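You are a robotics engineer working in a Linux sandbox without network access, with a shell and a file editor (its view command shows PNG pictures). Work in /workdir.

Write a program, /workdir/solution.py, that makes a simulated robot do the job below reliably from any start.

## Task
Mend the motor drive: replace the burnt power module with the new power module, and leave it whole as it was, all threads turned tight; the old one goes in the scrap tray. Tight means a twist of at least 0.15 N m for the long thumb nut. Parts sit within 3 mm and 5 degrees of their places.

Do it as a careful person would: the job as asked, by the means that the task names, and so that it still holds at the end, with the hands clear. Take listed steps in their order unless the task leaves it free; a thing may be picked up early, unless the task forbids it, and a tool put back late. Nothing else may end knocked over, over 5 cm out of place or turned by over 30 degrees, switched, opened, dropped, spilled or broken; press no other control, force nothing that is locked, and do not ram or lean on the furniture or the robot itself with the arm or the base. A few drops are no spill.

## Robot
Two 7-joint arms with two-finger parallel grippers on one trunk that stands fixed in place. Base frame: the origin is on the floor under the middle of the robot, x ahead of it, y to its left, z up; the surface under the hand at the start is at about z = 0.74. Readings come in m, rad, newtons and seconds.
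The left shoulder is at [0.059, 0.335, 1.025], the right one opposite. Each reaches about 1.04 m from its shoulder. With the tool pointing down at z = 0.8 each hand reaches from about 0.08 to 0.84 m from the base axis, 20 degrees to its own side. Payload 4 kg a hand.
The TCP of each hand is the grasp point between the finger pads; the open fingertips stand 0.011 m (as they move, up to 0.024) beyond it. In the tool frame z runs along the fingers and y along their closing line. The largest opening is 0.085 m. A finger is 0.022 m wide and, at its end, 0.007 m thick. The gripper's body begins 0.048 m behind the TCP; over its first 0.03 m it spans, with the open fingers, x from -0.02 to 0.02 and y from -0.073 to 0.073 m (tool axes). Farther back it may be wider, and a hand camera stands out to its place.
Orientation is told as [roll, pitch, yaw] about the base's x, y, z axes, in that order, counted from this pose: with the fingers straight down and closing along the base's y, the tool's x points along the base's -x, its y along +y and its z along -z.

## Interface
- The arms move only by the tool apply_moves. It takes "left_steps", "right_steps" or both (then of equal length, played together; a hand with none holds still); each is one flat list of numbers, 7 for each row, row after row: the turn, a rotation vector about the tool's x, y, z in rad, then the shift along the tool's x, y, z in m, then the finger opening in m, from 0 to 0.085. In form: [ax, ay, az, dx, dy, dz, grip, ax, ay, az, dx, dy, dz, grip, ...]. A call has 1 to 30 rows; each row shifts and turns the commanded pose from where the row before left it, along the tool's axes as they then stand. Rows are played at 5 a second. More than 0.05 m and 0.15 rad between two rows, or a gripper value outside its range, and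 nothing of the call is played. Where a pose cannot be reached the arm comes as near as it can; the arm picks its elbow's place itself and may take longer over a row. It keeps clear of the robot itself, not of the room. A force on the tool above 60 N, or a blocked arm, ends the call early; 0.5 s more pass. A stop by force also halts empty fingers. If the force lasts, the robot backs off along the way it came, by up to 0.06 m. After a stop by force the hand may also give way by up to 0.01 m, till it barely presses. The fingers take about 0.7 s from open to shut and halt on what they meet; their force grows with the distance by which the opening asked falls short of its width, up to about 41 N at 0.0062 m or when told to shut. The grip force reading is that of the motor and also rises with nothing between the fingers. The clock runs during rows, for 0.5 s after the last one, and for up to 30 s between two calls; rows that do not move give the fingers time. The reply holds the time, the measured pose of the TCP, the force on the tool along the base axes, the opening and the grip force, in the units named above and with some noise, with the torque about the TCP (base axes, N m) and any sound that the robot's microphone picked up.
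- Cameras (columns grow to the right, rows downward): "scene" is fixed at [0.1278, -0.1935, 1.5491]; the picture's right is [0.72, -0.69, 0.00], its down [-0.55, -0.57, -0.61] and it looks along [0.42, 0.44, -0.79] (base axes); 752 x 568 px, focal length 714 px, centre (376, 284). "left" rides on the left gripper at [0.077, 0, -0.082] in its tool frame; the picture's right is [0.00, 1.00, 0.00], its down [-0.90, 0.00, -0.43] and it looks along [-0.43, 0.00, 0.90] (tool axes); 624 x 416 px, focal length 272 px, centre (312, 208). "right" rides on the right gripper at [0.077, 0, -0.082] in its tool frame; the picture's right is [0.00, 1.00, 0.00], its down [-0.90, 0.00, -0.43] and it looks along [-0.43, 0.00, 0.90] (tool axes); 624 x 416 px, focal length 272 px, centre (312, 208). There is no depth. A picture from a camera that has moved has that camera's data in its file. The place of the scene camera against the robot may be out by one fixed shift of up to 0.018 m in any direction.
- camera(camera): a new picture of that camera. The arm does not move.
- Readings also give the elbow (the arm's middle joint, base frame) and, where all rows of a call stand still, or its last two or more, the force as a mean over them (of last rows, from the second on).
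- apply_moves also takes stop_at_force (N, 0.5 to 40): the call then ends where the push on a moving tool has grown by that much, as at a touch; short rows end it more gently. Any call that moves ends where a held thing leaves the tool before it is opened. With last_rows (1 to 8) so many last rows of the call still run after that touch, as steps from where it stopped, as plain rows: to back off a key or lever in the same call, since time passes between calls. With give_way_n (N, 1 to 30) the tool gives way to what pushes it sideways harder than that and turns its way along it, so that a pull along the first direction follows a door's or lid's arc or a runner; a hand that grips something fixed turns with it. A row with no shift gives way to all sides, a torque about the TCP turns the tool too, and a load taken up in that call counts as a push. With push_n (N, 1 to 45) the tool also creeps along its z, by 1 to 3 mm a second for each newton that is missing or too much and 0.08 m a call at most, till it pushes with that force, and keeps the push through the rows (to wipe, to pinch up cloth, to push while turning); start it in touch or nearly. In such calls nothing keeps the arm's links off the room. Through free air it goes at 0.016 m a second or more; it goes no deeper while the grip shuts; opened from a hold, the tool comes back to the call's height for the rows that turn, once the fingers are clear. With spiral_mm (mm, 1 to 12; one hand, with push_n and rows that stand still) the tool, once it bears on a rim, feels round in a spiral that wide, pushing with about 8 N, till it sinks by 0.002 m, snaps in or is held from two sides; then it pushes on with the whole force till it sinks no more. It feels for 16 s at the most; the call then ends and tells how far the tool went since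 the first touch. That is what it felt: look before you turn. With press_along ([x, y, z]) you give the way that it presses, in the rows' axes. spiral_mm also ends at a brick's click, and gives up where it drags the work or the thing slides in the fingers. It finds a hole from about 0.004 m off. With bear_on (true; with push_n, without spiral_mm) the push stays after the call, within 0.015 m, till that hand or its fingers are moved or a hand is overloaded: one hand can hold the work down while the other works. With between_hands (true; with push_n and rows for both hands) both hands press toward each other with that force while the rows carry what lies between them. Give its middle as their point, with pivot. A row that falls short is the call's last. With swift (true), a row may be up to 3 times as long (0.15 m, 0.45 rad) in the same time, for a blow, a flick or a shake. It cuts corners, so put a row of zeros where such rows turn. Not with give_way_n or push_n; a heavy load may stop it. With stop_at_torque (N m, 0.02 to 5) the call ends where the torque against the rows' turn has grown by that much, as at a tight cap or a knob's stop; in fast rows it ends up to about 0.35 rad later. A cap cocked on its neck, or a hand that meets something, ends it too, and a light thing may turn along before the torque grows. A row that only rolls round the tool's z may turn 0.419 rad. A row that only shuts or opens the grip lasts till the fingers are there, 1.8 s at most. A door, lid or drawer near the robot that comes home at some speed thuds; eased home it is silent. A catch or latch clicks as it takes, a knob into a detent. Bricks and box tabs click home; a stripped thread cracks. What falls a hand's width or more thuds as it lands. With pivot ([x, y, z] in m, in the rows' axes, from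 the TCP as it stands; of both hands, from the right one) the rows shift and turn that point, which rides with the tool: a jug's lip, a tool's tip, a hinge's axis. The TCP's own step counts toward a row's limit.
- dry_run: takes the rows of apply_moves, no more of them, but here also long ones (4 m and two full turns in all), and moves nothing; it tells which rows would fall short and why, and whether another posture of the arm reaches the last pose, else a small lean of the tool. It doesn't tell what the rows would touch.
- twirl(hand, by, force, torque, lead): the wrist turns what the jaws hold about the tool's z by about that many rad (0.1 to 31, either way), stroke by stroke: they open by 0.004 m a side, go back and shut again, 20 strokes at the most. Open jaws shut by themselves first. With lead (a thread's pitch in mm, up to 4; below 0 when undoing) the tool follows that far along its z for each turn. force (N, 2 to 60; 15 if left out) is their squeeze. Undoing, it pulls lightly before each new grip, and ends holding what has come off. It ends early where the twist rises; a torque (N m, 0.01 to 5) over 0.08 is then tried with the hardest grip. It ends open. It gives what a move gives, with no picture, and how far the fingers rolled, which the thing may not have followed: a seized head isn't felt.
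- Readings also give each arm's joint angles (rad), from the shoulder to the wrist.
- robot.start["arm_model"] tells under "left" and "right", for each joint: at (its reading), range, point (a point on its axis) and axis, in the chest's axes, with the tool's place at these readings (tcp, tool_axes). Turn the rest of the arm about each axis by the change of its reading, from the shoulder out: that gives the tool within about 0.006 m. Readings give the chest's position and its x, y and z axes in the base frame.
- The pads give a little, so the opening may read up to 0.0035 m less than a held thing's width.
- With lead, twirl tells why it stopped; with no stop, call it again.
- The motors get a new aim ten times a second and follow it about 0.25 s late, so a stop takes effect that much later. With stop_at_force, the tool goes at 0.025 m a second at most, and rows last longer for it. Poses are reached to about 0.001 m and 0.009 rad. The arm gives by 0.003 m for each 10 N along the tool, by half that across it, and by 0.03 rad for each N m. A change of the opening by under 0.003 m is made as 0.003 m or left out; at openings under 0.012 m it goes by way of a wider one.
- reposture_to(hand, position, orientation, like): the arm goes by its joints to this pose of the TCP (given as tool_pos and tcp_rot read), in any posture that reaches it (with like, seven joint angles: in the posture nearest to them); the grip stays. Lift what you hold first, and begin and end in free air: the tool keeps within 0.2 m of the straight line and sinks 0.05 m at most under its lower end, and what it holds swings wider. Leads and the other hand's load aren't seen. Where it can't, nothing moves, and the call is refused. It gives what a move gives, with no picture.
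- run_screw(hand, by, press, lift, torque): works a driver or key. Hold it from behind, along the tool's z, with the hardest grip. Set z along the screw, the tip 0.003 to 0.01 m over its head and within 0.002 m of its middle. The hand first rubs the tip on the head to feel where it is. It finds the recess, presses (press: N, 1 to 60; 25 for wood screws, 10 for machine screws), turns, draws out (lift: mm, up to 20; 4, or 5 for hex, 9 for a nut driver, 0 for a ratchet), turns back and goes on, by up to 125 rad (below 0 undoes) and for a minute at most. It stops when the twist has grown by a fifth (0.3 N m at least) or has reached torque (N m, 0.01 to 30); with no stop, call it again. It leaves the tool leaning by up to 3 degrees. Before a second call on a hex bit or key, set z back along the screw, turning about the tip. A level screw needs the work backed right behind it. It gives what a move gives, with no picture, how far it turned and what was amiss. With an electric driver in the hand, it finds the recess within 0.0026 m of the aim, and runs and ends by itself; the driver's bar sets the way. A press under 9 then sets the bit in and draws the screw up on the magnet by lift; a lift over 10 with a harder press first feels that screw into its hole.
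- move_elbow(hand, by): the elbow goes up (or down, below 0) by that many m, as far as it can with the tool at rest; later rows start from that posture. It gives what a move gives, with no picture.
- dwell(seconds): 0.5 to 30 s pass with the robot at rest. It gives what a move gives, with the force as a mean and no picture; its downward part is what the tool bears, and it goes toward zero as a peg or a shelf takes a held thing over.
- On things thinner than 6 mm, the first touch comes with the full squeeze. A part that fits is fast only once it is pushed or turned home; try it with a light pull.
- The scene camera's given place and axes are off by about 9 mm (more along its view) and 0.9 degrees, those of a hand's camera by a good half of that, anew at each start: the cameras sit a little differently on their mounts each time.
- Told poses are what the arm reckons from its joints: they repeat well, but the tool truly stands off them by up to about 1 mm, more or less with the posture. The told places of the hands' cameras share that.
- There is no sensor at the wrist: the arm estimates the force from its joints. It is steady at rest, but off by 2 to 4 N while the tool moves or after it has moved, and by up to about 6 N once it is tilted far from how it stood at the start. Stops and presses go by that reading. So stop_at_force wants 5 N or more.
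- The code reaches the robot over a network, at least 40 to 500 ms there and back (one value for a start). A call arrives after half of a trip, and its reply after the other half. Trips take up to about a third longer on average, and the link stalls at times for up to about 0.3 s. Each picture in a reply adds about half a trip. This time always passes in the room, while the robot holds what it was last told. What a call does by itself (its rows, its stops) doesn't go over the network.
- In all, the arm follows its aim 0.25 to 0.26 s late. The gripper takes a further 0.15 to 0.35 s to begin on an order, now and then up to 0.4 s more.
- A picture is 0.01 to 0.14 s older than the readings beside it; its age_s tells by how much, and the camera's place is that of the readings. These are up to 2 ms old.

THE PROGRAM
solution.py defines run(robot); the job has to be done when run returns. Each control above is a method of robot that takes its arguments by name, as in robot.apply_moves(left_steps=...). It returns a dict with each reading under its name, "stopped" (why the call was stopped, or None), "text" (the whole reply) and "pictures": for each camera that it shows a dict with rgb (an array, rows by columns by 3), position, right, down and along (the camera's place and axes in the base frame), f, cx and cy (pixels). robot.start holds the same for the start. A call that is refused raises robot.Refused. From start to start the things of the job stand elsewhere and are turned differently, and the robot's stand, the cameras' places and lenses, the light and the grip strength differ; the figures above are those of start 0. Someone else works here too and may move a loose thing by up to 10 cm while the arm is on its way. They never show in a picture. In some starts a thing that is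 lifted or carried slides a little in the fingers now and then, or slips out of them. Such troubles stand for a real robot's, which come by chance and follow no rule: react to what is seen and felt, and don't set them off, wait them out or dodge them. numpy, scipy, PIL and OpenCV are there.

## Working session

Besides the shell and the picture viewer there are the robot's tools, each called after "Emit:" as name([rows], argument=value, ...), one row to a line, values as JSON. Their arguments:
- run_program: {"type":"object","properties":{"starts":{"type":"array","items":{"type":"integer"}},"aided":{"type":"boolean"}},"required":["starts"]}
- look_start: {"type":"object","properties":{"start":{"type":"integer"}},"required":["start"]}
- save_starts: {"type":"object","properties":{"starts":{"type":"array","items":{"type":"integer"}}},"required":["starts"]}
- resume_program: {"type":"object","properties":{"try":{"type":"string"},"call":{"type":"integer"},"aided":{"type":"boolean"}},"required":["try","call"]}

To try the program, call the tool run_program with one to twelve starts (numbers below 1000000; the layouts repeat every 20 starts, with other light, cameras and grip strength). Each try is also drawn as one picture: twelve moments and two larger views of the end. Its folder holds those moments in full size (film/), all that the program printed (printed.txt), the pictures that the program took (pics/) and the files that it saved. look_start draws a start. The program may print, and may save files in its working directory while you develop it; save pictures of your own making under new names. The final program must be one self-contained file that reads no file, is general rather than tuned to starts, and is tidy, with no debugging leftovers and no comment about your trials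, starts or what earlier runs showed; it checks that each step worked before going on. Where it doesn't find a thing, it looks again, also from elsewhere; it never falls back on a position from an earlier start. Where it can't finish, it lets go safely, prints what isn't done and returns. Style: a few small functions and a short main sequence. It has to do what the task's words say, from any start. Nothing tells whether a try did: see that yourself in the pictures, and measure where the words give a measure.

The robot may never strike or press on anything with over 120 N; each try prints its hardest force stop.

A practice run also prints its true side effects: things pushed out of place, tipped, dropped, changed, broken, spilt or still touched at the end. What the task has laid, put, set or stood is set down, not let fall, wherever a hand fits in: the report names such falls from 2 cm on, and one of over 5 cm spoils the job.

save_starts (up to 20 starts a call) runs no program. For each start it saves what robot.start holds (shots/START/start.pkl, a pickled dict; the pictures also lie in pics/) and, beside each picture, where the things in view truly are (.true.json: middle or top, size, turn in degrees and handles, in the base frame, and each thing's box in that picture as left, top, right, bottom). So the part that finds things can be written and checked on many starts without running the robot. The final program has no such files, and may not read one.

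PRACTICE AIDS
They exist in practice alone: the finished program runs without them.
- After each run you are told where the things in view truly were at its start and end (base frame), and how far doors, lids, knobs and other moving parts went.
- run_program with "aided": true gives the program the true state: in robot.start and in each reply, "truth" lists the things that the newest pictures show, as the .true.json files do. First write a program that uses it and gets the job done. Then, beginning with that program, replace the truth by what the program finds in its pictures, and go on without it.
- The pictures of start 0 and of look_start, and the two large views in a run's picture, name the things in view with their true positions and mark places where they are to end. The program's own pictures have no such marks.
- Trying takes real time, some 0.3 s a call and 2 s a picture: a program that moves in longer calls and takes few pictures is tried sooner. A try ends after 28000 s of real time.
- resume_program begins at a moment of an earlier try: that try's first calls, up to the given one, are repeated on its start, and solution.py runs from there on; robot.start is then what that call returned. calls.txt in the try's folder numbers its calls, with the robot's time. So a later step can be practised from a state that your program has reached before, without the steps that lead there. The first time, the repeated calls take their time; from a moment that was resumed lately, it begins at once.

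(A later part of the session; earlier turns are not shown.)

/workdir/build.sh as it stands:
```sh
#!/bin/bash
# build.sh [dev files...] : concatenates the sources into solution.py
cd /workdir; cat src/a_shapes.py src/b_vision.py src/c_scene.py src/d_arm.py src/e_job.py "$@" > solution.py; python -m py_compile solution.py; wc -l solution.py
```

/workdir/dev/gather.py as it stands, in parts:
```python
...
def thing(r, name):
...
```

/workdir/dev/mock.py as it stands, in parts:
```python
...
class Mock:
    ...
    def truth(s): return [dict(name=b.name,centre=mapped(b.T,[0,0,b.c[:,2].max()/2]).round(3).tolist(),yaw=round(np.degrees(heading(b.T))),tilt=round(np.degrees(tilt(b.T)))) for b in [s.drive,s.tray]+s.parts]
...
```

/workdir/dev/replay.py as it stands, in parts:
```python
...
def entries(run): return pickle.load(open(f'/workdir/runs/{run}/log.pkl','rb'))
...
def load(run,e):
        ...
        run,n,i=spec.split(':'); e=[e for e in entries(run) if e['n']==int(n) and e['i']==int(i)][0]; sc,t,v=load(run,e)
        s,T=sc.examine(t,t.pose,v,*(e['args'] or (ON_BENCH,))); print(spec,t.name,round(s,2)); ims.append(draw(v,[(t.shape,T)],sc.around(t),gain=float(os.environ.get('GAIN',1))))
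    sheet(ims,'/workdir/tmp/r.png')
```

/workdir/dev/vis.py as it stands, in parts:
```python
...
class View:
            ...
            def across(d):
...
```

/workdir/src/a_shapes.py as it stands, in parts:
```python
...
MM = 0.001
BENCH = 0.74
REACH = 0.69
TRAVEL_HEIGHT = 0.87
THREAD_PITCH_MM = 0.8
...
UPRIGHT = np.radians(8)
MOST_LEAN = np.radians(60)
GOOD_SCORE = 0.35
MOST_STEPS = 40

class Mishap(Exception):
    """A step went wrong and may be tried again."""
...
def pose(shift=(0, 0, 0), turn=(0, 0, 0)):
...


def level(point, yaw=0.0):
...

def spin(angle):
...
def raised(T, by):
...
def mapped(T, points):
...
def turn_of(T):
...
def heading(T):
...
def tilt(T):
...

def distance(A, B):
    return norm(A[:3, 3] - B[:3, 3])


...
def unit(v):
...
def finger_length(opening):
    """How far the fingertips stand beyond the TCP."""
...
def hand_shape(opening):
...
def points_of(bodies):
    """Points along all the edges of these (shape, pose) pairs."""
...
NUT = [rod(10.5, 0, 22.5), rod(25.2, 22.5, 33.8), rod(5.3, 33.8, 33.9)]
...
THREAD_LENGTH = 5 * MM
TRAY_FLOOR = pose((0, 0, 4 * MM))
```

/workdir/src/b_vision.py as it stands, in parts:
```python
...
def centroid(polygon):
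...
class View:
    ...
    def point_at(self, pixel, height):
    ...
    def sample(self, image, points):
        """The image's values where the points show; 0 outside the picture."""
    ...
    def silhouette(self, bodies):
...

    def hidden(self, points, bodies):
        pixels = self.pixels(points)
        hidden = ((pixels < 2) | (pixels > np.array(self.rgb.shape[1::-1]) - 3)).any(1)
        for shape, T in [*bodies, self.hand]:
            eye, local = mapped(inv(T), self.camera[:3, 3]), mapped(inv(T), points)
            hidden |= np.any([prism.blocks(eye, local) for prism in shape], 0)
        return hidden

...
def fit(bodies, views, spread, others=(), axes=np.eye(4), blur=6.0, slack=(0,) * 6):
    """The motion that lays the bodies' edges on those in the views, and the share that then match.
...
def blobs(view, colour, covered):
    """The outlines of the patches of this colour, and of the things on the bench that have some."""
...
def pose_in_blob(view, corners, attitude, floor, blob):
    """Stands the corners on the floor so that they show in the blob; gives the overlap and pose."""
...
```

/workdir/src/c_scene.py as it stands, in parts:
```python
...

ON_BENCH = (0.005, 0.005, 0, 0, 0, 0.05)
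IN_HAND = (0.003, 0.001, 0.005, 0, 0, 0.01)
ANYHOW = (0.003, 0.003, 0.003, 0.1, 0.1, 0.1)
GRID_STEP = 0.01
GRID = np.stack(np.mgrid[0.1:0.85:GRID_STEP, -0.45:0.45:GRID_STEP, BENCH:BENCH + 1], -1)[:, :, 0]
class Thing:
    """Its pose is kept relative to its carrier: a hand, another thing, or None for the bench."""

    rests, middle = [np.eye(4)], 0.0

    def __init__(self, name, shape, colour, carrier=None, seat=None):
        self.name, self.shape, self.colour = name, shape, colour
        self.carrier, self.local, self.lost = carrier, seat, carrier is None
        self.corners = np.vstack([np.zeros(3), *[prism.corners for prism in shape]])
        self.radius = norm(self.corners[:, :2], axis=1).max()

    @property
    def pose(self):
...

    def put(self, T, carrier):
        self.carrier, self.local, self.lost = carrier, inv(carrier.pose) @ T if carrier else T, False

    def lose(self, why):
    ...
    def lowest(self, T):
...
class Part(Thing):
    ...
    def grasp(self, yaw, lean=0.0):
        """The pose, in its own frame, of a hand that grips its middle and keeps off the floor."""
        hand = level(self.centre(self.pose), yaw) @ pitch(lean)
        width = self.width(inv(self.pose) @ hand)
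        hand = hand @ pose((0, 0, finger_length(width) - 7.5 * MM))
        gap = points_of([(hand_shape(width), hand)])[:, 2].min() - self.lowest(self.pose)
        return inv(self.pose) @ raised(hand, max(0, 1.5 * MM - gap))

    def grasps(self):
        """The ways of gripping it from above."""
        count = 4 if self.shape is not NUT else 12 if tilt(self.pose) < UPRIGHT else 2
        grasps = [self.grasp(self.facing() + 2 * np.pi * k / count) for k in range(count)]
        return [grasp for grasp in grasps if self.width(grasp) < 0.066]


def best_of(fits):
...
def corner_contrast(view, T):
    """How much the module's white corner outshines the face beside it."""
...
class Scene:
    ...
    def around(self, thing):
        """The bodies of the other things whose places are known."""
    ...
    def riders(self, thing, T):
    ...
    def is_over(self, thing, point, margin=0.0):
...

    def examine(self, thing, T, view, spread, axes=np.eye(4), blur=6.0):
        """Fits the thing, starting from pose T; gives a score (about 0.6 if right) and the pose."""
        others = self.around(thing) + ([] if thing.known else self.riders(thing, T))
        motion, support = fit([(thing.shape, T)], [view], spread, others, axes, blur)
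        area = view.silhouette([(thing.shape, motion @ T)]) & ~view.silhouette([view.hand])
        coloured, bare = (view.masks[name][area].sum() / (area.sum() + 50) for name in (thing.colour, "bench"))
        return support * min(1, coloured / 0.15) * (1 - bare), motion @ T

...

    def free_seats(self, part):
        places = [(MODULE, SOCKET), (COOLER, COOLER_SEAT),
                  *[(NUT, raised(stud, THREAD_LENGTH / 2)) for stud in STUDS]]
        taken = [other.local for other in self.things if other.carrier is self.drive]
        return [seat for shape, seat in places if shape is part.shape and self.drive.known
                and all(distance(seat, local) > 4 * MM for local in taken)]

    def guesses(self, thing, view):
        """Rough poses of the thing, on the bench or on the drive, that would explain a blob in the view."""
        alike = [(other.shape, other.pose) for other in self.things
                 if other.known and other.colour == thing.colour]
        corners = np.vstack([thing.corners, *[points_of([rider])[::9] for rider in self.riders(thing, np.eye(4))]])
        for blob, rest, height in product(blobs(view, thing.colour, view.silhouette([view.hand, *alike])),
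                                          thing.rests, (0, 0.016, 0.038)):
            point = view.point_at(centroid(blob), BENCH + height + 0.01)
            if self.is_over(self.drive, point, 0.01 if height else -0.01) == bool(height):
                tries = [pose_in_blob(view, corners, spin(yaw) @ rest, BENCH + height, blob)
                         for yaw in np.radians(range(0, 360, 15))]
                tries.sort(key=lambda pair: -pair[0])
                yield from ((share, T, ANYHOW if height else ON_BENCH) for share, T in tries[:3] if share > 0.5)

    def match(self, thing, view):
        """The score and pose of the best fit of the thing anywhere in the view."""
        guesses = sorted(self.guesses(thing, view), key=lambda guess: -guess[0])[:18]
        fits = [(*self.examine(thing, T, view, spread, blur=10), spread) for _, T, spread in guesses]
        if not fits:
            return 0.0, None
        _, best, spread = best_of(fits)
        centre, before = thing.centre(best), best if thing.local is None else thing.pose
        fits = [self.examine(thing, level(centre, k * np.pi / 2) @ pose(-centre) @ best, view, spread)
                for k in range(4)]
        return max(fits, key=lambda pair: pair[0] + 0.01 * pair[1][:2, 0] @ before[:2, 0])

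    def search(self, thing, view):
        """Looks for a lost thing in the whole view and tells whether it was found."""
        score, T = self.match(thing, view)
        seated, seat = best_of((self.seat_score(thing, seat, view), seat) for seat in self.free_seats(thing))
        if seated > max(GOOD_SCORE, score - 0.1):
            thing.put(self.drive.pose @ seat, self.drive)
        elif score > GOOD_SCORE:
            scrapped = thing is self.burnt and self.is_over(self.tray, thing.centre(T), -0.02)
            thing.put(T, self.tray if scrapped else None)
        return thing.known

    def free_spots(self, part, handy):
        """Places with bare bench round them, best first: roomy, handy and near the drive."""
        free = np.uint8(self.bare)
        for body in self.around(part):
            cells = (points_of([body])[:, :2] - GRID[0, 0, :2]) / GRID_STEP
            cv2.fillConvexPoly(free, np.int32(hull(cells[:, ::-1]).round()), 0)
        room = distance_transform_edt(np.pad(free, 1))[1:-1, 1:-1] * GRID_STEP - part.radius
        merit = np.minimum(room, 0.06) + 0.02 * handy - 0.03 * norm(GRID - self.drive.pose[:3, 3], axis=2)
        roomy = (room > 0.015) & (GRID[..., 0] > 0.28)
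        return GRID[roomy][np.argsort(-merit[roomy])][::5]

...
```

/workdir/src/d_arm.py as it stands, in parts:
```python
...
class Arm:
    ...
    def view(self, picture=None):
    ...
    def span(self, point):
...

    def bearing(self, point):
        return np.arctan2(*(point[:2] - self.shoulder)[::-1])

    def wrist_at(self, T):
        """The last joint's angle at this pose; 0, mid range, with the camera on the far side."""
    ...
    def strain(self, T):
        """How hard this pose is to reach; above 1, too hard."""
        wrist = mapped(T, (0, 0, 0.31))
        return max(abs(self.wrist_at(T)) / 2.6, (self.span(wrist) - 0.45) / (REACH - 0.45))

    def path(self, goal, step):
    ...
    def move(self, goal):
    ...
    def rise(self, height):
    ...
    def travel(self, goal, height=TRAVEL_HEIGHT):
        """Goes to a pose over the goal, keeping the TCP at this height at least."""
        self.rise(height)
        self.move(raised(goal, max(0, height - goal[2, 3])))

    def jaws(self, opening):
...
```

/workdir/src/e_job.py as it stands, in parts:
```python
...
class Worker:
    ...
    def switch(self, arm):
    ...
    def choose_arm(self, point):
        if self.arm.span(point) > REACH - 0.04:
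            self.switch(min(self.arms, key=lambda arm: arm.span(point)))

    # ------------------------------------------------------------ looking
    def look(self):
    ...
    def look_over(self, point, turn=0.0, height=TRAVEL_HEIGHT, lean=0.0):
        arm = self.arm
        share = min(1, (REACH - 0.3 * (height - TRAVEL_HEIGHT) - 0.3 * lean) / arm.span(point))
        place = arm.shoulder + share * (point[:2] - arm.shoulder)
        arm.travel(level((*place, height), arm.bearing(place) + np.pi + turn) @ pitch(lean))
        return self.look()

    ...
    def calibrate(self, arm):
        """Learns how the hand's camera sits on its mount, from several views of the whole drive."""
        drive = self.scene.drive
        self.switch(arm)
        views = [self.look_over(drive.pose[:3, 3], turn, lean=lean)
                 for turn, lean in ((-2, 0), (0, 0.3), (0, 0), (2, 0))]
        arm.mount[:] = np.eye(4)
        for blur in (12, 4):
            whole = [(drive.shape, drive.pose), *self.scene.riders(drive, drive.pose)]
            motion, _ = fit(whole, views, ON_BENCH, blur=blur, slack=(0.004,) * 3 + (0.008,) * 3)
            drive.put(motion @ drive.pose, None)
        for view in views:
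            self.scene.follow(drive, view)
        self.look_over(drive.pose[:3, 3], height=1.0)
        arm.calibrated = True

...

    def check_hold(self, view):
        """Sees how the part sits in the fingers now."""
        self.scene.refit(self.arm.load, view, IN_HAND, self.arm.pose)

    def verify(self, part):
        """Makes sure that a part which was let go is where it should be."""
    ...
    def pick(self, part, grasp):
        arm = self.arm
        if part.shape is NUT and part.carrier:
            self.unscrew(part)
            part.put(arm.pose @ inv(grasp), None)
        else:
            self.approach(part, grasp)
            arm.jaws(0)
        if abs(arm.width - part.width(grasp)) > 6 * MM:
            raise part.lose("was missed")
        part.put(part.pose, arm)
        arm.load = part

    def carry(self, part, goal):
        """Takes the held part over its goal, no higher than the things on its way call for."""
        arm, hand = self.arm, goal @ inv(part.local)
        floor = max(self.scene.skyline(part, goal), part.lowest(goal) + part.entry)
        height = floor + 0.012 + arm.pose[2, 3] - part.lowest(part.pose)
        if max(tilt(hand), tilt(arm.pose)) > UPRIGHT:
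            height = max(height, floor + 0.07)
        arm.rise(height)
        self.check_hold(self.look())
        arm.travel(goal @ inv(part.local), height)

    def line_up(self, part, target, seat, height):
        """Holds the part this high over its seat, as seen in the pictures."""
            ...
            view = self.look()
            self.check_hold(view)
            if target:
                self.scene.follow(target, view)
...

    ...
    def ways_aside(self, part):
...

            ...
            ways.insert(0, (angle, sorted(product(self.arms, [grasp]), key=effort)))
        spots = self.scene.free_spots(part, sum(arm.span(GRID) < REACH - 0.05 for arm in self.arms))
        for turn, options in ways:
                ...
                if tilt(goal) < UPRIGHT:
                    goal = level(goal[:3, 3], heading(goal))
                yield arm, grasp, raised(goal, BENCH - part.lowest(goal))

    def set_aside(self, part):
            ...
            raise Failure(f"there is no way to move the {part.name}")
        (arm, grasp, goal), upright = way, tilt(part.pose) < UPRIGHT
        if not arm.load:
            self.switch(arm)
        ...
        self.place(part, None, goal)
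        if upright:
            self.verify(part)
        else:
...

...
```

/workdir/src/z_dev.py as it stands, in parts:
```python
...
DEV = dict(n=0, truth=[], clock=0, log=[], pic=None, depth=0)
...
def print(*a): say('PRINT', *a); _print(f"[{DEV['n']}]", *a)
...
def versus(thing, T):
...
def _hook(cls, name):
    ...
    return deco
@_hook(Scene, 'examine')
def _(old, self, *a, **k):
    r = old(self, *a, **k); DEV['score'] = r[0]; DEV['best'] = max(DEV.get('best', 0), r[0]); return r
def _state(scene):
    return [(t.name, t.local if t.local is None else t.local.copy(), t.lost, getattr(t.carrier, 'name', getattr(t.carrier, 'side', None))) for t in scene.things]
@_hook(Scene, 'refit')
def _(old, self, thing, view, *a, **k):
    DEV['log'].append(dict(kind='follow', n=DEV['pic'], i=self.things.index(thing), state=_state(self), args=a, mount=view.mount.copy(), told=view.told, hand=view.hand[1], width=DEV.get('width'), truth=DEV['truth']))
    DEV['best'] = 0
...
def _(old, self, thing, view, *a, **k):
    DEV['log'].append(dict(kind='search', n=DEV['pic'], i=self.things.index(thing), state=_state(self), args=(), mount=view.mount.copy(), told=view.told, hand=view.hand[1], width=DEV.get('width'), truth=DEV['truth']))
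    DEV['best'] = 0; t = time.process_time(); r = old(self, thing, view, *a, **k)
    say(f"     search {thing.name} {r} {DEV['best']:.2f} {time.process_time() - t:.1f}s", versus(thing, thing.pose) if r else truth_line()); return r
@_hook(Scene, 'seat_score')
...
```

View /workdir/tmp/r.png

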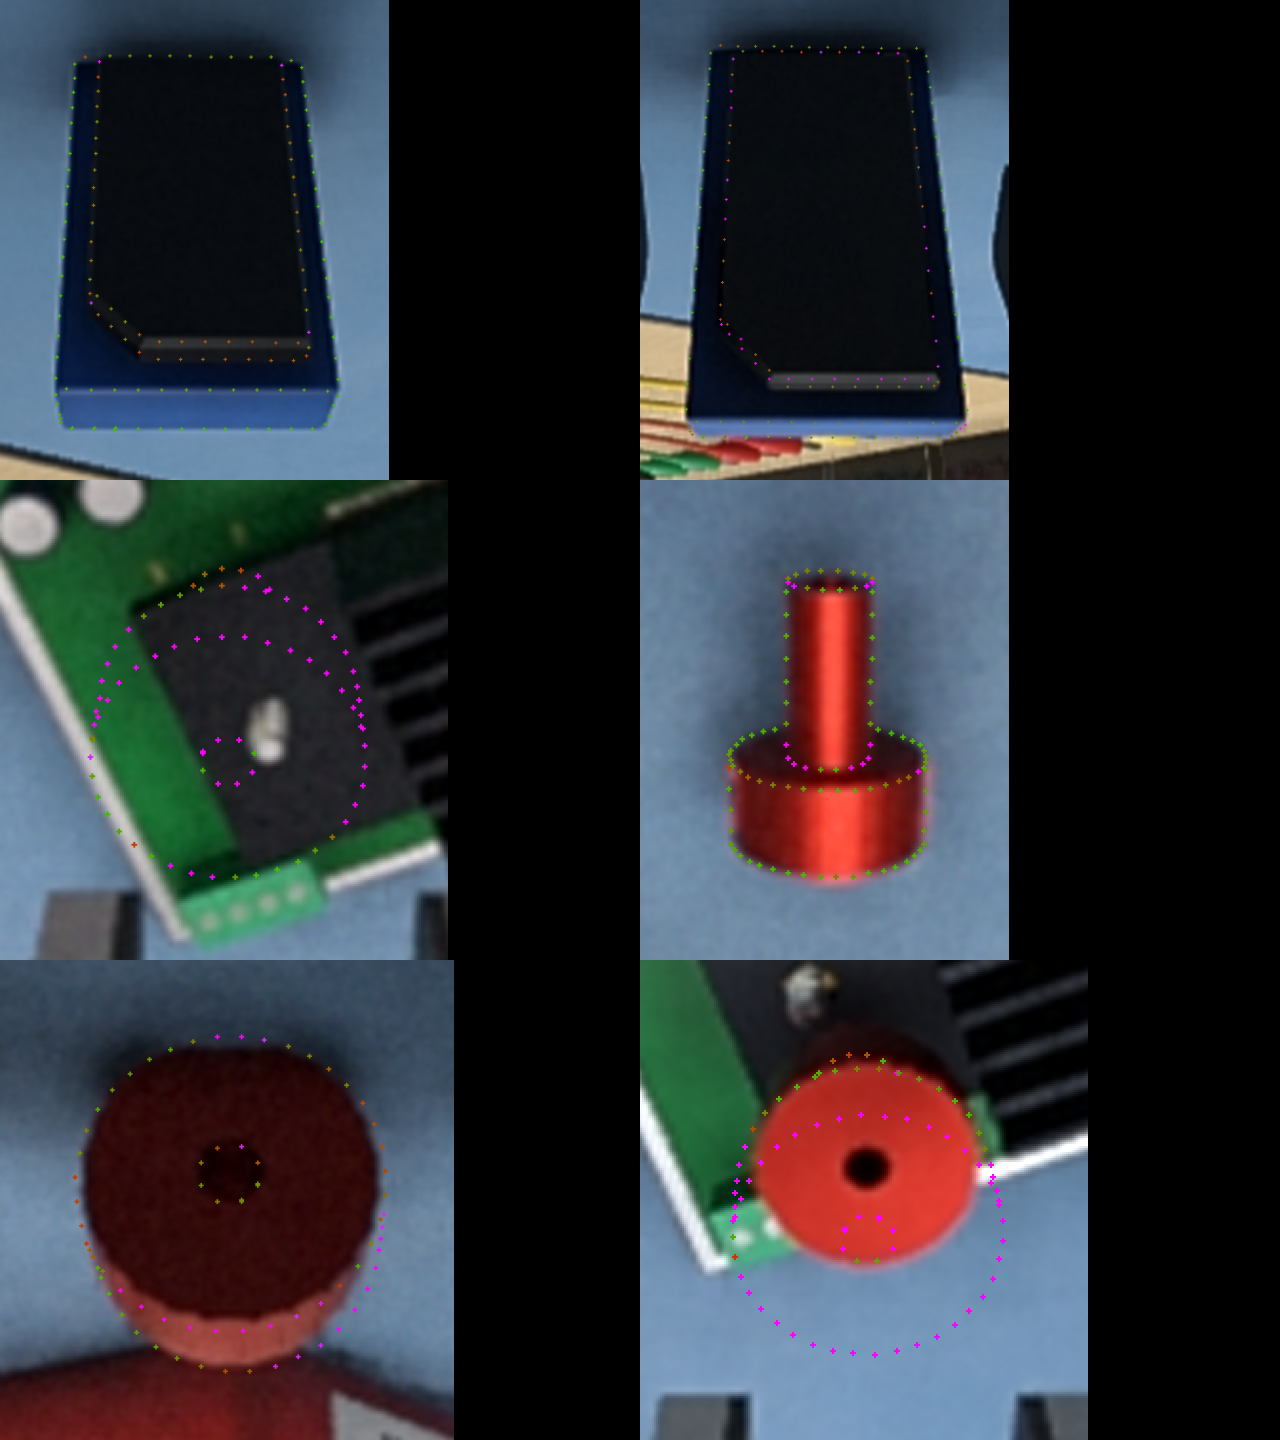

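```bash
cd /workdir && python - <<'EOF'
def sub(p,*pairs):
    s=open(p).read()
    for a,b in pairs:
        assert s.count(a)==1,(p,a,s.count(a)); s=s.replace(a,b)
    open(p,'w').write(s)
sub('src/a_shapes.py',
 ('REACH = 0.69\n','NEAREST, FARTHEST = 0.27, 0.69\n'),
 ('GOOD_SCORE = 0.35\n','GOOD_SCORE, FAIR_SCORE = 0.35, 0.25\n'),
 ('def distance(A, B):','def upright(T):\n    return level(T[:3, 3], heading(T))\n\n\ndef distance(A, B):'))
sub('src/b_vision.py',
 ('''    def hidden(self, points, bodies):''','''    def share(self, colour, body):
        """How much of the body shows this colour."""
        area = self.silhouette([body]) & ~self.silhouette([self.hand])
        return self.masks[colour][area].sum() / (area.sum() + 50)

    def hidden(self, points, bodies):'''))
sub('src/c_scene.py',
 ('''ON_BENCH = (0.005, 0.005, 0, 0, 0, 0.05)
IN_HAND = (0.003, 0.001, 0.005, 0, 0, 0.01)
ANYHOW = (0.003, 0.003, 0.003, 0.1, 0.1, 0.1)
''','''# How far a fit may shift and turn a thing, along and about the axes of its carrier.
RESTING = (0.005, 0.005, 0, 0, 0, 0.05)
PERCHED = (0.003, 0.003, 0.003, 0, 0, 0.05)
ASKEW = (0.003, 0.003, 0.003, 0.1, 0.1, 0.1)
IN_HAND = (0.003, 0.001, 0.005, 0, 0, 0.01)

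'''),
 ('''    rests, middle = [np.eye(4)], 0.0
''','''    rests, middle, spread = [np.eye(4)], 0.0, RESTING
'''),
 ('''    def put(self, T, carrier):
        self.carrier, self.local, self.lost = carrier, inv(carrier.pose) @ T if carrier else T, False
''','''    def put(self, T, carrier, spread=RESTING):
        self.local = inv(carrier.pose) @ T if carrier else T
        self.carrier, self.spread, self.lost = carrier, spread, False
'''),
 ('''        width = self.width(inv(self.pose) @ hand)
        hand = hand @ pose((0, 0, finger_length(width) - 7.5 * MM))
        gap = points_of([(hand_shape(width), hand)])[:, 2].min() - self.lowest(self.pose)
''','''        across = mapped(inv(hand) @ self.pose, self.corners)[:, 1]
        width = np.ptp(across)
        hand = hand @ pose((0, across.min() + width / 2, finger_length(width) - 7.5 * MM))
        gap = points_of([(hand_shape(width), hand)])[:, 2].min() - self.lowest(self.pose)
'''),
 ('''        count = 4 if self.shape is not NUT else 12 if tilt(self.pose) < UPRIGHT else 2
''','''        count = 12 if self.shape is NUT and abs(self.pose[2, 2]) > 0.9 else 4
'''))
s=open('src/c_scene.py').read()
i=s.index('    def examine(self'); j=s.index('    def free_seats(')
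s=s[:i]+'''    def examine(self, thing, T, view, spread, blur):
        """Fits the thing, starting from pose T; gives a score (about 0.6 if right) and the pose."""
        others = self.around(thing) + ([] if thing.known else self.riders(thing, T))
        axes = thing.carrier.pose if thing.carrier else np.eye(4)
        motion, support = fit([(thing.shape, T)], [view], spread, others, axes, blur)
        return support * (1 - view.share("bench", (thing.shape, motion @ T))), motion @ T

    def identify(self, thing, T, view, spread, blur):
        """The same, where the thing also has to be told from others by its colour."""
        score, T = self.examine(thing, T, view, spread, blur)
        return score * min(1, view.share(thing.colour, (thing.shape, T)) / 0.15), T

    def refit(self, thing, view):
        """Updates the pose of a thing, and tells whether it is about where it was."""
        fits = [self.examine(thing, thing.pose, view, thing.spread, blur) for blur in (2, 6)]
        if distance(fits[1][1], thing.pose) > 2 * MM:
            fits.append(self.examine(thing, fits[1][1], view, thing.spread, 6))
        score, T = best_of(fits)
        seen = score > (FAIR_SCORE if distance(T, thing.pose) < 3 * MM else GOOD_SCORE)
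        if seen:
            thing.put(T, thing.carrier, thing.spread)
        return seen

    def follow(self, thing, view):
        """The same for a thing that is not in the hand; it is a mishap if the thing has gone."""
        if not self.refit(thing, view):
            raise thing.lose("is not where it was")
        if thing is self.new and not thing.carrier and tilt(thing.pose) < UPRIGHT:
            if corner_contrast(view, thing.pose @ spin(np.pi)) > corner_contrast(view, thing.pose) + 30:
                thing.local = thing.local @ spin(np.pi)
                raise Mishap(f"the {thing.name} lies the other way round")

    def seat_score(self, part, seat, view):
        """How well the view agrees with the part sitting in this place on the drive."""
        score, T = self.identify(part, self.drive.pose @ seat, view, RESTING, 2)
        return score * (distance(T, self.drive.pose @ seat) < 3 * MM)

'''+s[j:]
i=s.index('    def guesses(self'); j=s.index('    def free_spots(')
s=s[:i]+'''    def guesses(self, thing, view):
        """Rough poses of the thing, on the bench or on the drive, that would explain a blob in the view."""
        alike = [(other.shape, other.pose) for other in self.things
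                 if other.known and other.colour == thing.colour]
        corners = np.vstack([thing.corners, *[points_of([rider])[::9] for rider in self.riders(thing, np.eye(4))]])
        for blob, rest, height in product(blobs(view, thing.colour, view.silhouette([view.hand, *alike])),
                                          thing.rests, (0, 0.016, 0.037, 0.06)):
            point = view.point_at(centroid(blob), BENCH + height + 0.01)
            if self.is_over(self.drive, point, 0.01 if height else -0.01) == bool(height):
                tries = [pose_in_blob(view, corners, spin(yaw) @ rest, BENCH + height, blob)
                         for yaw in np.radians(range(0, 360, 15))]
                tries.sort(key=lambda pair: -pair[0])
                yield from ((share, T, PERCHED if height else RESTING) for share, T in tries[:3] if share > 0.5)

    def match(self, thing, view):
        """The score, pose and spread of the best fit of the thing anywhere in the view."""
        guesses = sorted(self.guesses(thing, view), key=lambda guess: -guess[0])[:18]
        fits = [(*self.identify(thing, T, view, spread, 10), spread) for _, T, spread in guesses]
        if not fits:
            return 0.0, None, None
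        _, best, spread = best_of(fits)
        centre, before = thing.centre(best), best if thing.local is None else thing.pose
        turned = [level(centre, k * np.pi / 2) @ pose(-centre) @ best for k in range(4)]
        spreads = [spread, ASKEW] if self.is_over(self.drive, centre, 0.03) else [spread]
        fits = [(*self.identify(thing, T, view, spread, 6), spread) for T, spread in product(turned, spreads)]
        return max(fits, key=lambda fit: fit[0] + 0.01 * fit[1][:2, 0] @ before[:2, 0] - 0.08 * (fit[2] is ASKEW))

    def search(self, thing, view):
        """Looks for a lost thing in the whole view and tells whether it was found."""
        score, T, spread = self.match(thing, view)
        seated, seat = best_of((self.seat_score(thing, seat, view), seat) for seat in self.free_seats(thing))
        if seated > max(GOOD_SCORE, score - 0.1):
            thing.put(self.drive.pose @ seat, self.drive)
        elif score > GOOD_SCORE:
            scrapped = thing is self.burnt and self.is_over(self.tray, thing.centre(T), -0.02)
            thing.put(T, self.tray if scrapped else None, spread)
        return thing.known

'''+s[j:]
open('src/c_scene.py','w').write(s)
sub('src/d_arm.py',
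 ('''        wrist = mapped(T, (0, 0, 0.31))
        return max(abs(self.wrist_at(T)) / 2.6, (self.span(wrist) - 0.45) / (REACH - 0.45))
''','''        return max(abs(self.wrist_at(T)) / 2.6, self.stretch(mapped(T, (0, 0, 0.31))))
'''),
 ('''    def bearing(self, point):''','''    def stretch(self, point):
        """0 if the point lies in the middle of the arm's reach, 1 if at its inner or outer end."""
        return abs(2 * self.span(point) - NEAREST - FARTHEST) / (FARTHEST - NEAREST)

    def bearing(self, point):'''),
 ('''        """Goes to a pose over the goal, keeping the TCP at this height at least."""
        self.rise(height)
        self.move(raised(goal, max(0, height - goal[2, 3])))
''','''        """Goes to a pose over the goal, with the hand upright and this high at least on the way."""
        self.rise(height)
        goal = raised(goal, max(0, height - goal[2, 3]))
        if tilt(self.pose) > UPRIGHT:
            self.move(upright(self.pose))
        if tilt(goal) > UPRIGHT:
            self.move(upright(goal))
        self.move(goal)
'''))
sub('src/e_job.py',
 ('''        if self.arm.span(point) > REACH - 0.04:
            self.switch(min(self.arms, key=lambda arm: arm.span(point)))
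''','''        if self.arm.stretch(point) > 0.8:
            self.switch(min(self.arms, key=lambda arm: arm.stretch(point)))
'''),
 ('''        share = min(1, (REACH - 0.3 * (height - TRAVEL_HEIGHT) - 0.3 * lean) / arm.span(point))
        place = arm.shoulder + share * (point[:2] - arm.shoulder)
''','''        span = np.clip(arm.span(point), NEAREST, FARTHEST - 0.3 * (height - TRAVEL_HEIGHT + lean))
        place = arm.shoulder + span * unit(point[:2] - arm.shoulder)
'''),
 ('fit(whole, views, ON_BENCH,','fit(whole, views, RESTING,'),
 ('''    def check_hold(self, view):
        """Sees how the part sits in the fingers now."""
        self.scene.refit(self.arm.load, view, IN_HAND, self.arm.pose)

''',''),
 ('''        part.put(part.pose, arm)
''','''        part.put(part.pose, arm, IN_HAND)
'''),
 ('''        self.check_hold(self.look())
        arm.travel(''','''        self.scene.refit(part, self.look())
        arm.travel('''),
 ('''            self.check_hold(view)
''','''            self.scene.refit(part, view)
'''),
 ('''        self.check_hold(self.look())
        gap''','''        self.scene.refit(part, self.look())
        gap'''),
 ('sum(arm.span(GRID) < REACH - 0.05 for arm in self.arms)','sum(arm.stretch(GRID) < 0.75 for arm in self.arms)'),
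 ('''                    goal = level(goal[:3, 3], heading(goal))
''','''                    goal = upright(goal)
'''),
 ('''        (arm, grasp, goal), upright = way, tilt(part.pose) < UPRIGHT
''','''        (arm, grasp, goal), standing = way, tilt(part.pose) < UPRIGHT
'''),
 ('''        if upright:
''','''        if standing:
'''))
sub('src/z_dev.py',("@_hook(Scene, 'examine')\ndef _(old, self, *a, **k):\n    r = old(self, *a, **k); DEV['score'] = r[0]; DEV['best'] = max(DEV.get('best', 0), r[0]); return r",
 "@_hook(Scene, 'examine')\ndef _(old, self, *a, **k):\n    r = old(self, *a, **k); DEV['best'] = max(DEV.get('best', 0), r[0]); return r\n@_hook(Scene, 'identify')\ndef _(old, self, *a, **k):\n    r = old(self, *a, **k); DEV['score'] = r[0]; DEV['ident'] = max(DEV.get('ident', 0), r[0]); return r"),
 ("args=a, mount","args=(thing.spread,), mount"),
 ("DEV['best'] = 0; t = time","DEV['ident'] = 0; t = time"),("{r} {DEV['best']:.2f} {time","{r} {DEV['ident']:.2f} {time"),
 ("versus(thing, thing.pose) if r else","versus(thing, thing.pose) + (' ASKEW' if thing.spread is ASKEW else ' PERCHED' if thing.spread is PERCHED else '') if r else"))
sub('dev/replay.py',("s,T=sc.examine(t,t.pose,v,*(e['args'] or (ON_BENCH,)));","s,T=sc.examine(t,t.pose,v,e['args'][0] if e['kind']=='follow' else RESTING,6) if e['kind']=='follow' else sc.match(t,v)[:2] if t.lost else sc.identify(t,sc.drive.pose@e['args'][0],v,RESTING,2);"))
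EOF
sed -i 's/arm.span(GRID) < REACH - 0.05/arm.stretch(GRID) < 0.75/' src/y_tests.py; grep -n "REACH\|ON_BENCH\|ANYHOW\|check_hold" src/*.py
cat > dev/t11.py <<'EOF'
"""Replays all logged searches; compares to truth."""
from replay import *
import time
for run in sys.argv[1:]:
    for e in entries(run):
        if e['kind']!='search' or not e['n']: continue
        sc,t,v=load(run,e); S.DEV['truth']=e['truth']; S.DEV['ident']=0; t0=time.time(); r=sc.search(t,v)
        if e['n']>29 or not r: print(run,e['n'],t.name,r,round(S.DEV['ident'],2),round(time.time()-t0,1),versus(t,t.pose) if r else '',{ASKEW:'ASKEW',PERCHED:'PERCHED'}.get(t.spread,''),getattr(t.carrier,'name',''))
EOF
./build.sh src/z_dev.py && cd dev && export OMP_NUM_THREADS=1 OPENBLAS_NUM_THREADS=1 && python t11.py 014_start2 014_start17 014_start18 014_start16 014_start15 013_start11 013_start13 013_start1 013_start8
```

```text
1171 solution.py
014_start2 51 thumb nut True 0.53 1.9 err [-0.1  0.3 -1.1] tilt 0.0/0 PERCHED 
014_start17 51 thumb nut True 0.63 1.0 err [0.2 0.2 0. ] tilt 0.0/0  
014_start17 69 thumb nut True 0.63 1.2 err [0.3 0.  0. ] tilt 0.0/0  
014_start18 51 thumb nut True 0.61 1.2 err [-0.7 -0.6  0. ] tilt 0.0/0  
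014_start18 69 thumb nut True 0.63 1.1 err [-0.8 -1.   0. ] tilt 0.0/0  
014_start16 51 new power module True 0.57 1.1 err [-0.1 -0.9  0.3] yaw 179.1(29) tilt 90.0/90  
014_start16 76 new power module True 0.53 1.0 err [ 0.3 -0.7  0.5] yaw -0.2(-151) tilt 0.0/0  
014_start15 52 new power module True 0.59 1.1 err [ 0.6 -0.6 -0.2] yaw 0.8(134) tilt 90.0/90  
014_start15 62 new power module True 0.59 1.2 err [ 0.8 -0.7 -0.2] yaw 0.8(134) tilt 90.0/90  
014_start15 72 new power module True 0.6 1.3 err [ 0.7 -0.6 -0.2] yaw 0.6(134) tilt 90.0/90  
014_start15 103 new power module True 0.56 1.2 err [-0.  -0.7 -0.2] yaw 0.6(61) tilt 90.0/90  
014_start15 125 new power module True 0.6 1.6 err [ 0.3 -0.4  0.5] yaw -0.6(62) tilt 0.0/0  
013_start11 227 thumb nut True 0.43 1.6 err [-0.6  0.1  0.4] tilt 73.0/74  
013_start11 229 thumb nut True 0.38 1.6 err [-1.2 -0.1  0.4] tilt 73.0/74  
013_start11 231 thumb nut True 0.41 1.5 err [-0.2 -0.5  0.4] tilt 73.0/74  
013_start11 233 thumb nut True 0.47 1.4 err [ 0.7 -0.3  0.4] tilt 73.0/74  
013_start11 235 thumb nut True 0.48 1.8 err [0.4 0.3 0.4] tilt 73.0/74  
013_start11 237 thumb nut False 0 0.3   
013_start11 239 thumb nut True 0.44 1.9 err [-0.3  0.6  0.4] tilt 73.0/74  
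013_start11 241 thumb nut True 0.42 1.8 err [ 1.4 -0.9  0.4] tilt 73.0/74  
013_start11 244 thumb nut True 0.41 1.8 err [ 2.4 -1.3  0.4] tilt 73.0/74  
013_start11 246 thumb nut True 0.45 1.4 err [-0.7 -1.   0.4] tilt 73.0/74  
013_start11 248 thumb nut True 0.53 1.8 err [0.7 0.2 0.4] tilt 73.0/74  
013_start11 250 thumb nut False 0 0.3   
013_start11 252 thumb nut True 0.5 1.8 err [0.3 0.8 0.4] tilt 73.0/74  
013_start11 255 thumb nut False 0.34 0.7   
013_start11 258 thumb nut True 0.51 1.9 err [ 1.  -0.6  0.4] tilt 73.0/74  
013_start13 222 thumb nut True 0.65 1.5 err [-0.4  0.4  0. ] tilt 0.0/0  
013_start1 30 new power module True 0.55 1.9 err [-0.9  0.2  0.5] yaw 0.2(-85) tilt 0.0/0  
013_start1 333 cooler True 0.61 3.7 err [-0.9 -0.3 -0.4] yaw 0.4(-142) tilt 0.0/0  motor drive
013_start1 335 cooler True 0.5 3.8 err [-0.9 -0.3 -0.4] yaw 0.4(-142) tilt 0.0/0  motor drive
013_start1 392 cooler True 0.61 3.6 err [-1.8  0.5 -0.4] yaw 0.5(-142) tilt 0.0/0  motor drive
013_start1 397 cooler True 0.61 3.3 err [-1.8  0.5 -0.4] yaw 0.5(-142) tilt 0.0/0  motor drive
013_start1 402 cooler True 0.62 3.5 err [-1.8  0.5 -0.4] yaw 0.5(-142) tilt 0.0/0  motor drive
013_start1 407 cooler True 0.61 3.2 err [-1.8  0.5 -0.4] yaw 0.5(-142) tilt 0.0/0  motor drive
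013_start1 415 cooler True 0.62 3.6 err [-1.8  0.5 -0.4] yaw 0.5(-142) tilt 0.0/0  motor drive
013_start1 423 cooler True 0.63 3.6 err [-1.8  0.5 -0.4] yaw 0.5(-142) tilt 0.0/0  motor drive
013_start1 432 cooler True 0.63 3.6 err [-1.8  0.5 -0.4] yaw 0.5(-142) tilt 0.0/0  motor drive
013_start1 437 cooler True 0.61 1.8 err [-1.8  0.5 -0.4] yaw 0.5(-142) tilt 0.0/0  motor drive
013_start1 446 cooler True 0.63 2.3 err [-1.8  0.5 -0.4] yaw 0.5(-142) tilt 0.0/0  motor drive
013_start1 451 cooler True 0.61 3.6 err [-1.8  0.5 -0.4] yaw 0.5(-142) tilt 0.0/0  motor drive
013_start8 4 new power module False 0.33 2.1   
013_start8 6 new power module False 0 0.0   
013_start8 31 scrap tray True 0.71 1.8 err [-0.   0.8  0. ] yaw 0.2(-57) tilt 0.0/0  
013_start8 35 new power module False 0.31 2.0   
013_start8 37 new power module False 0.22 2.1   
013_start8 39 new power module True 0.4 2.0 err [0.2 0.3 0.5] yaw 0.5(-100) tilt 0.0/0  
013_start8 137 burnt power module True 0.6 3.6 err [-0.9 -0.3 -3.5] yaw 0.5(-57) tilt 0.0/0  scrap tray
013_start8 147 burnt power module True 0.6 2.4 err [-0.9 -0.1 -3.5] yaw 0.4(-57) tilt 0.0/0  scrap tray
013_start8 157 burnt power module True 0.59 3.1 err [-1.1 -0.2 -3.5] yaw 0.4(-57) tilt 0.0/0  scrap tray
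013_start8 167 burnt power module True 0.59 2.8 err [-1.1 -0.2 -3.5] yaw 0.5(-57) tilt 0.0/0  scrap tray
013_start8 177 burnt power module True 0.59 3.7 err [-0.9 -0.1 -3.5] yaw 0.5(-57) tilt 0.0/0  scrap tray
013_start8 187 burnt power module True 0.61 3.7 err [-0.8 -0.1 -3.5] yaw 0.4(-57) tilt 0.0/0  scrap tray
013_start8 197 burnt power module True 0.6 3.1 err [-0.8 -0.2 -3.5] yaw 0.5(-57) tilt 0.0/0  scrap tray
013_start8 207 burnt power module True 0.59 1.9 err [-0.9 -0.1 -3.5] yaw 0.5(-57) tilt 0.0/0  scrap tray
013_start8 217 burnt power module True 0.6 1.9 err [-1.  -0.3 -3.5] yaw 0.5(-57) tilt 0.0/0  scrap tray
013_start8 227 burnt power module True 0.61 1.8 err [-1.1 -0.3 -3.5] yaw 0.5(-57) tilt 0.0/0  scrap tray
013_start8 237 burnt power module True 0.6 1.9 err [-1.  -0.1 -3.5] yaw 0.4(-57) tilt 0.0/0  scrap tray
```

```bash
cd /workdir/dev && export OMP_NUM_THREADS=1 && python replay.py 014_start16:29:2 013_start8:35:2 013_start8:39:2 013_start11:229:5 013_start11:255:5 013_start11:227:5 2>&1 | tail -8 || true
```

```text
014_start16:29:2 new power module 0.38
013_start8:35:2 new power module 0.31
013_start8:39:2 new power module 0.4
Traceback (most recent call last):
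  File "/workdir/dev/replay.py", line 40, in <module>
    run,n,i=spec.split(':'); e=[e for e in entries(run) if e['n']==int(n) and e['i']==int(i)][0]; sc,t,v=load(run,e)
                               ~~~~~~~~~~~~~~~~~~~~~~~~~~~~~~~~~~~~~~~~~~~~~~~~~~~~~~~~~~~~~~^^^
IndexError: list index out of range
```

```bash
cd /workdir/dev && export OMP_NUM_THREADS=1 && python replay.py 014_start16:29:2 013_start8:35:2 013_start8:39:2 013_start11:229:6 013_start11:255:6 013_start11:227:6 2>&1 | tail -8 || true
```

```text
014_start16:29:2 new power module 0.38
013_start8:35:2 new power module 0.31
013_start8:39:2 new power module 0.4
013_start11:229:6 thumb nut 0.37
013_start11:255:6 thumb nut 0.34
013_start11:227:6 thumb nut 0.43
```

View /workdir/tmp/r.png

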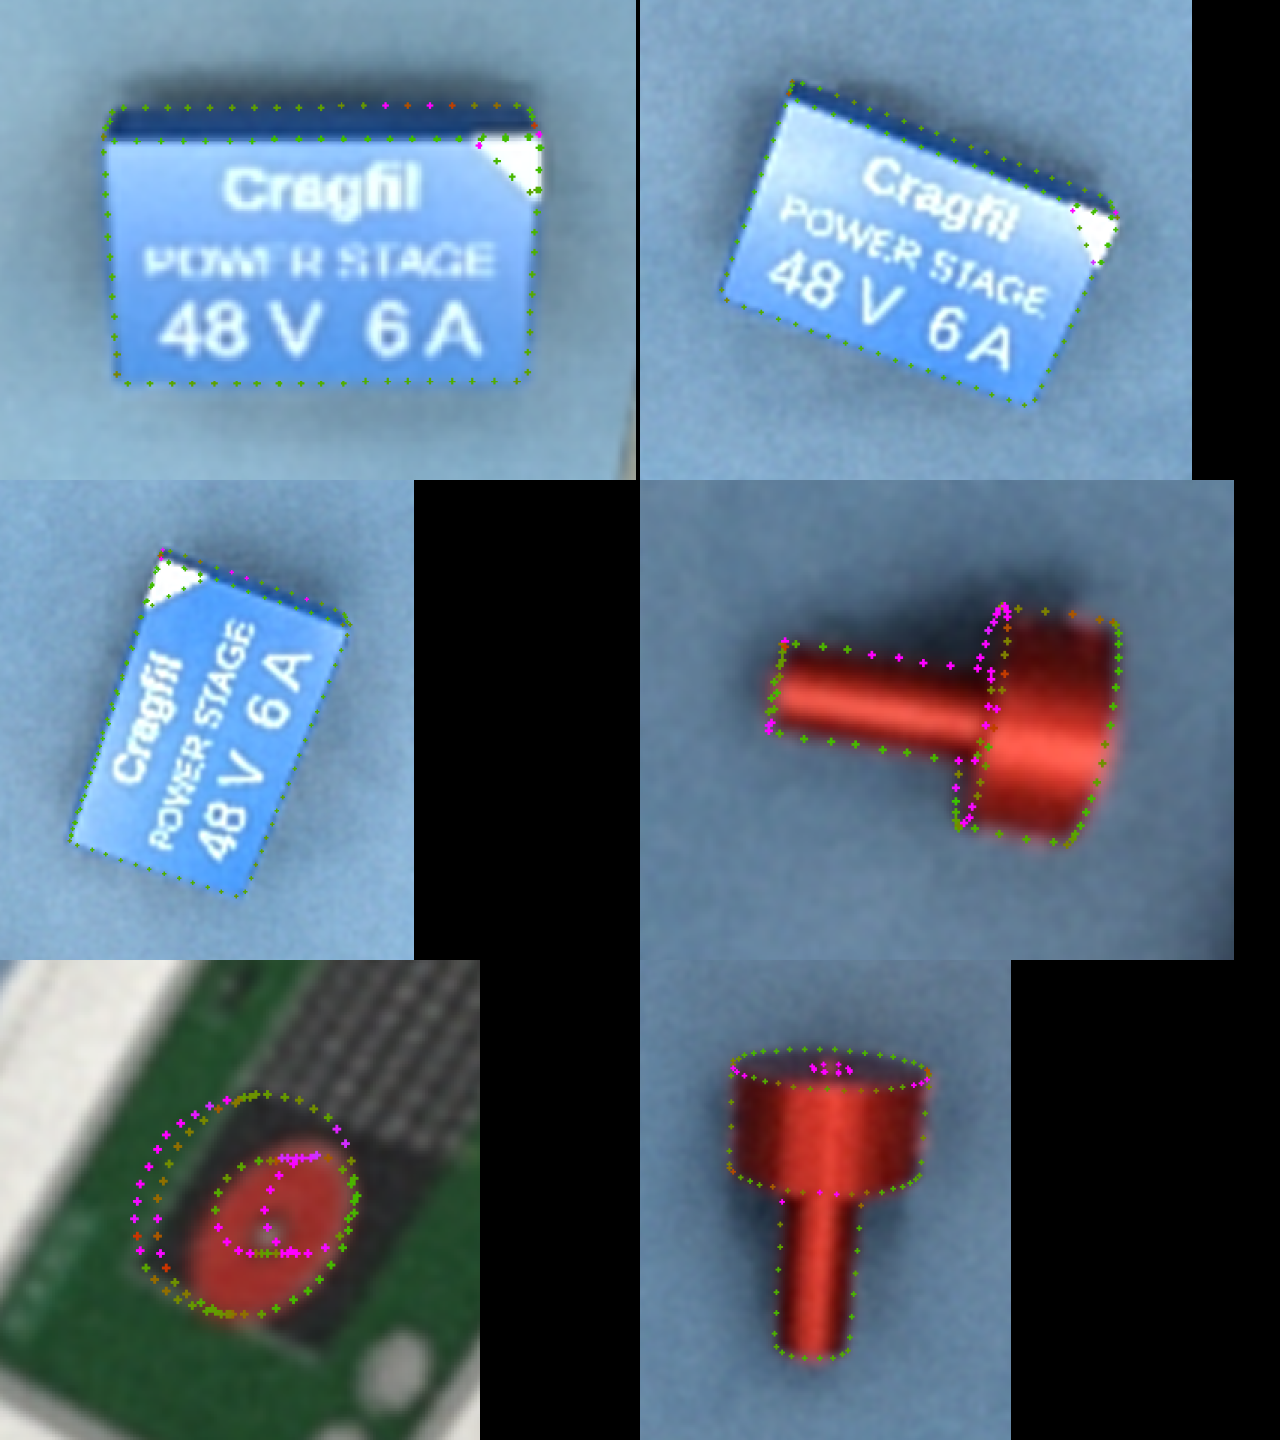

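```bash
cd /workdir && cat > dev/ed.py <<'EOF'
def sub(p,*pairs):
    p='/workdir/'+p; s=open(p).read()
    for a,b in pairs:
        assert s.count(a)==1,(p,a,s.count(a)); s=s.replace(a,b)
    open(p,'w').write(s)
def between(p,a,b,new):
    p='/workdir/'+p; s=open(p).read(); i=s.index(a); j=s.index(b,i+1) if b else len(s); open(p,'w').write(s[:i]+new+s[j:])
EOF
cd dev && python - <<'EOF'
from ed import *
sub('src/c_scene.py',('motion @ T))), motion @ T','motion @ T)) ** 2), motion @ T'))
between('src/c_scene.py','    def guesses(self','    def search(','''    def guesses(self, thing, view, covered):
        """Rough poses of the thing, on the bench or on the drive, that would explain a blob."""
        corners = np.vstack([thing.corners, *[points_of([body])[::9] for body in self.riders(thing, np.eye(4))]])
        for blob, rest, height in product(blobs(view, thing.colour, covered), thing.rests, FLOORS):
            point = view.point_at(centroid(blob), BENCH + height + 0.01)
            if self.is_over(self.drive, point, 0.01 if height else -0.01) == bool(height):
                tries = [pose_in_blob(view, corners, spin(yaw) @ rest, BENCH + height, blob)
                         for yaw in np.radians(range(0, 360, 15))]
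                tries.sort(key=lambda pair: -pair[0])
                yield from ((share, T, PERCHED if height else RESTING) for share, T in tries[:3] if share > 0.5)

    def match(self, thing, view):
        """The score, pose and spread of the best fit of the thing anywhere in the view."""
        def attempt(T, spread, blur):
            score, T = self.identify(thing, T, view, spread, blur)
            return score * (1 - view.sample(covered, thing.centre(T)[None])[0]), T, spread

        def merit(result):
            score, T, spread = result
            return score + 0.01 * T[:2, 0] @ before[:2, 0] - 0.08 * (spread is ASKEW)

        covered = view.silhouette([view.hand, *[(other.shape, other.pose) for other in self.things
                                                if other.known and other.colour == thing.colour]])
        guesses = sorted(self.guesses(thing, view, covered), key=lambda guess: -guess[0])[:18]
        if not guesses:
            return 0.0, None, None
        _, best, spread = best_of(attempt(T, spread, 10) for _, T, spread in guesses)
        centre, before = thing.centre(best), best if thing.local is None else thing.pose
        turned = [level(centre, k * np.pi / 2) @ pose(-centre) @ best for k in range(4)]
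        spreads = [spread, ASKEW] if self.is_over(self.drive, centre, 0.03) else [spread]
        return max((attempt(T, spread, 6) for T, spread in product(turned, spreads)), key=merit)

''')
sub('src/a_shapes.py',('TRAY_FLOOR = pose((0, 0, 4 * MM))\n','TRAY_FLOOR = pose((0, 0, 4 * MM))\nFLOORS = (0, 16 * MM, 37 * MM, 60 * MM)\n'))
EOF
cd .. && ./build.sh src/z_dev.py && cat > dev/t12.py <<'EOF'
"""right scores and false accepts of refit when the thing was displaced"""
from replay import *
import collections
rng=np.random.default_rng(0); R=collections.defaultdict(list); W=collections.defaultdict(list)
for run in sys.argv[1:]:
    for e in entries(run):
        if e['kind']!='follow' or not e['n'] or e['n']<25 or rng.random()>.35: continue
        sc,t,v=load(run,e)
        if t.carrier is not None and not isinstance(t.carrier,Thing): t.spread=IN_HAND
        S.DEV['truth']=e['truth']; S.DEV['best']=0; ok=sc.refit(t,v); key=t.name+(' held' if t.spread is IN_HAND else ''); R[key].append(S.DEV['best'])
        if not ok: print('fail',run,e['n'],t.name,round(S.DEV['best'],2)); continue
        if t.spread is IN_HAND or t.carrier: continue
        T0=t.pose.copy(); d=rng.uniform(.005,.04); a=rng.uniform(0,6.3); t.put(level(T0[:3,3]+d*np.array([np.cos(a),np.sin(a),0]),rng.normal(0,.3))@pose(turn=turn_of(T0)),None); S.DEV['best']=0
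        if sc.refit(t,v) and distance(t.pose,T0)>.003: print('false',run,e['n'],t.name,round(S.DEV['best'],2),round(d*1e3),round(distance(t.pose,T0)*1e3))
        W[key].append(1)
for k in R: print(k,len(R[k]),np.percentile(R[k],[0,5,50]).round(2).tolist(),len(W[k]))
EOF
cd dev; export OMP_NUM_THREADS=1 OPENBLAS_NUM_THREADS=1; (python t12.py 013_start5 013_start8 013_start9 013_start10 014_start19 > ../tmp/a.txt & python t12.py 013_start6 013_start7 013_start13 013_start11 014_start14 014_start15 > ../tmp/b.txt; wait); cat ../tmp/a.txt ../tmp/b.txt
```

```text
1177 solution.py
false 013_start5 59 motor drive 0.42 31 21
false 013_start5 307 motor drive 0.36 10 10
false 013_start8 127 scrap tray 0.42 31 32
false 013_start8 230 burnt power module 0.36 29 23
false 013_start8 240 burnt power module 0.38 38 44
false 013_start8 252 scrap tray 0.29 14 16
false 013_start9 238 motor drive 0.44 13 13
false 013_start10 117 scrap tray 0.4 32 31
motor drive 87 [0.56, 0.59, 0.64] 87
thumb nut held 17 [0.34, 0.42, 0.51] 0
cooler held 6 [0.52, 0.52, 0.57] 0
burnt power module held 7 [0.49, 0.5, 0.56] 0
scrap tray 6 [0.62, 0.62, 0.66] 6
new power module 10 [0.54, 0.54, 0.6] 8
new power module held 10 [0.57, 0.57, 0.58] 0
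cooler 4 [0.56, 0.57, 0.65] 3
thumb nut 33 [0.29, 0.32, 0.52] 28
burnt power module 12 [0.33, 0.33, 0.53] 9
false 013_start6 185 motor drive 0.38 39 27
false 013_start6 190 motor drive 0.43 33 30
motor drive 64 [0.56, 0.57, 0.61] 64
thumb nut held 28 [0.43, 0.44, 0.52] 0
cooler held 12 [0.55, 0.55, 0.58] 0
burnt power module held 5 [0.55, 0.55, 0.59] 0
scrap tray 3 [0.5, 0.51, 0.64] 3
new power module 18 [0.44, 0.47, 0.6] 18
new power module held 15 [0.4, 0.4, 0.55] 0
cooler 7 [0.56, 0.57, 0.61] 5
thumb nut 11 [0.49, 0.51, 0.6] 8
```

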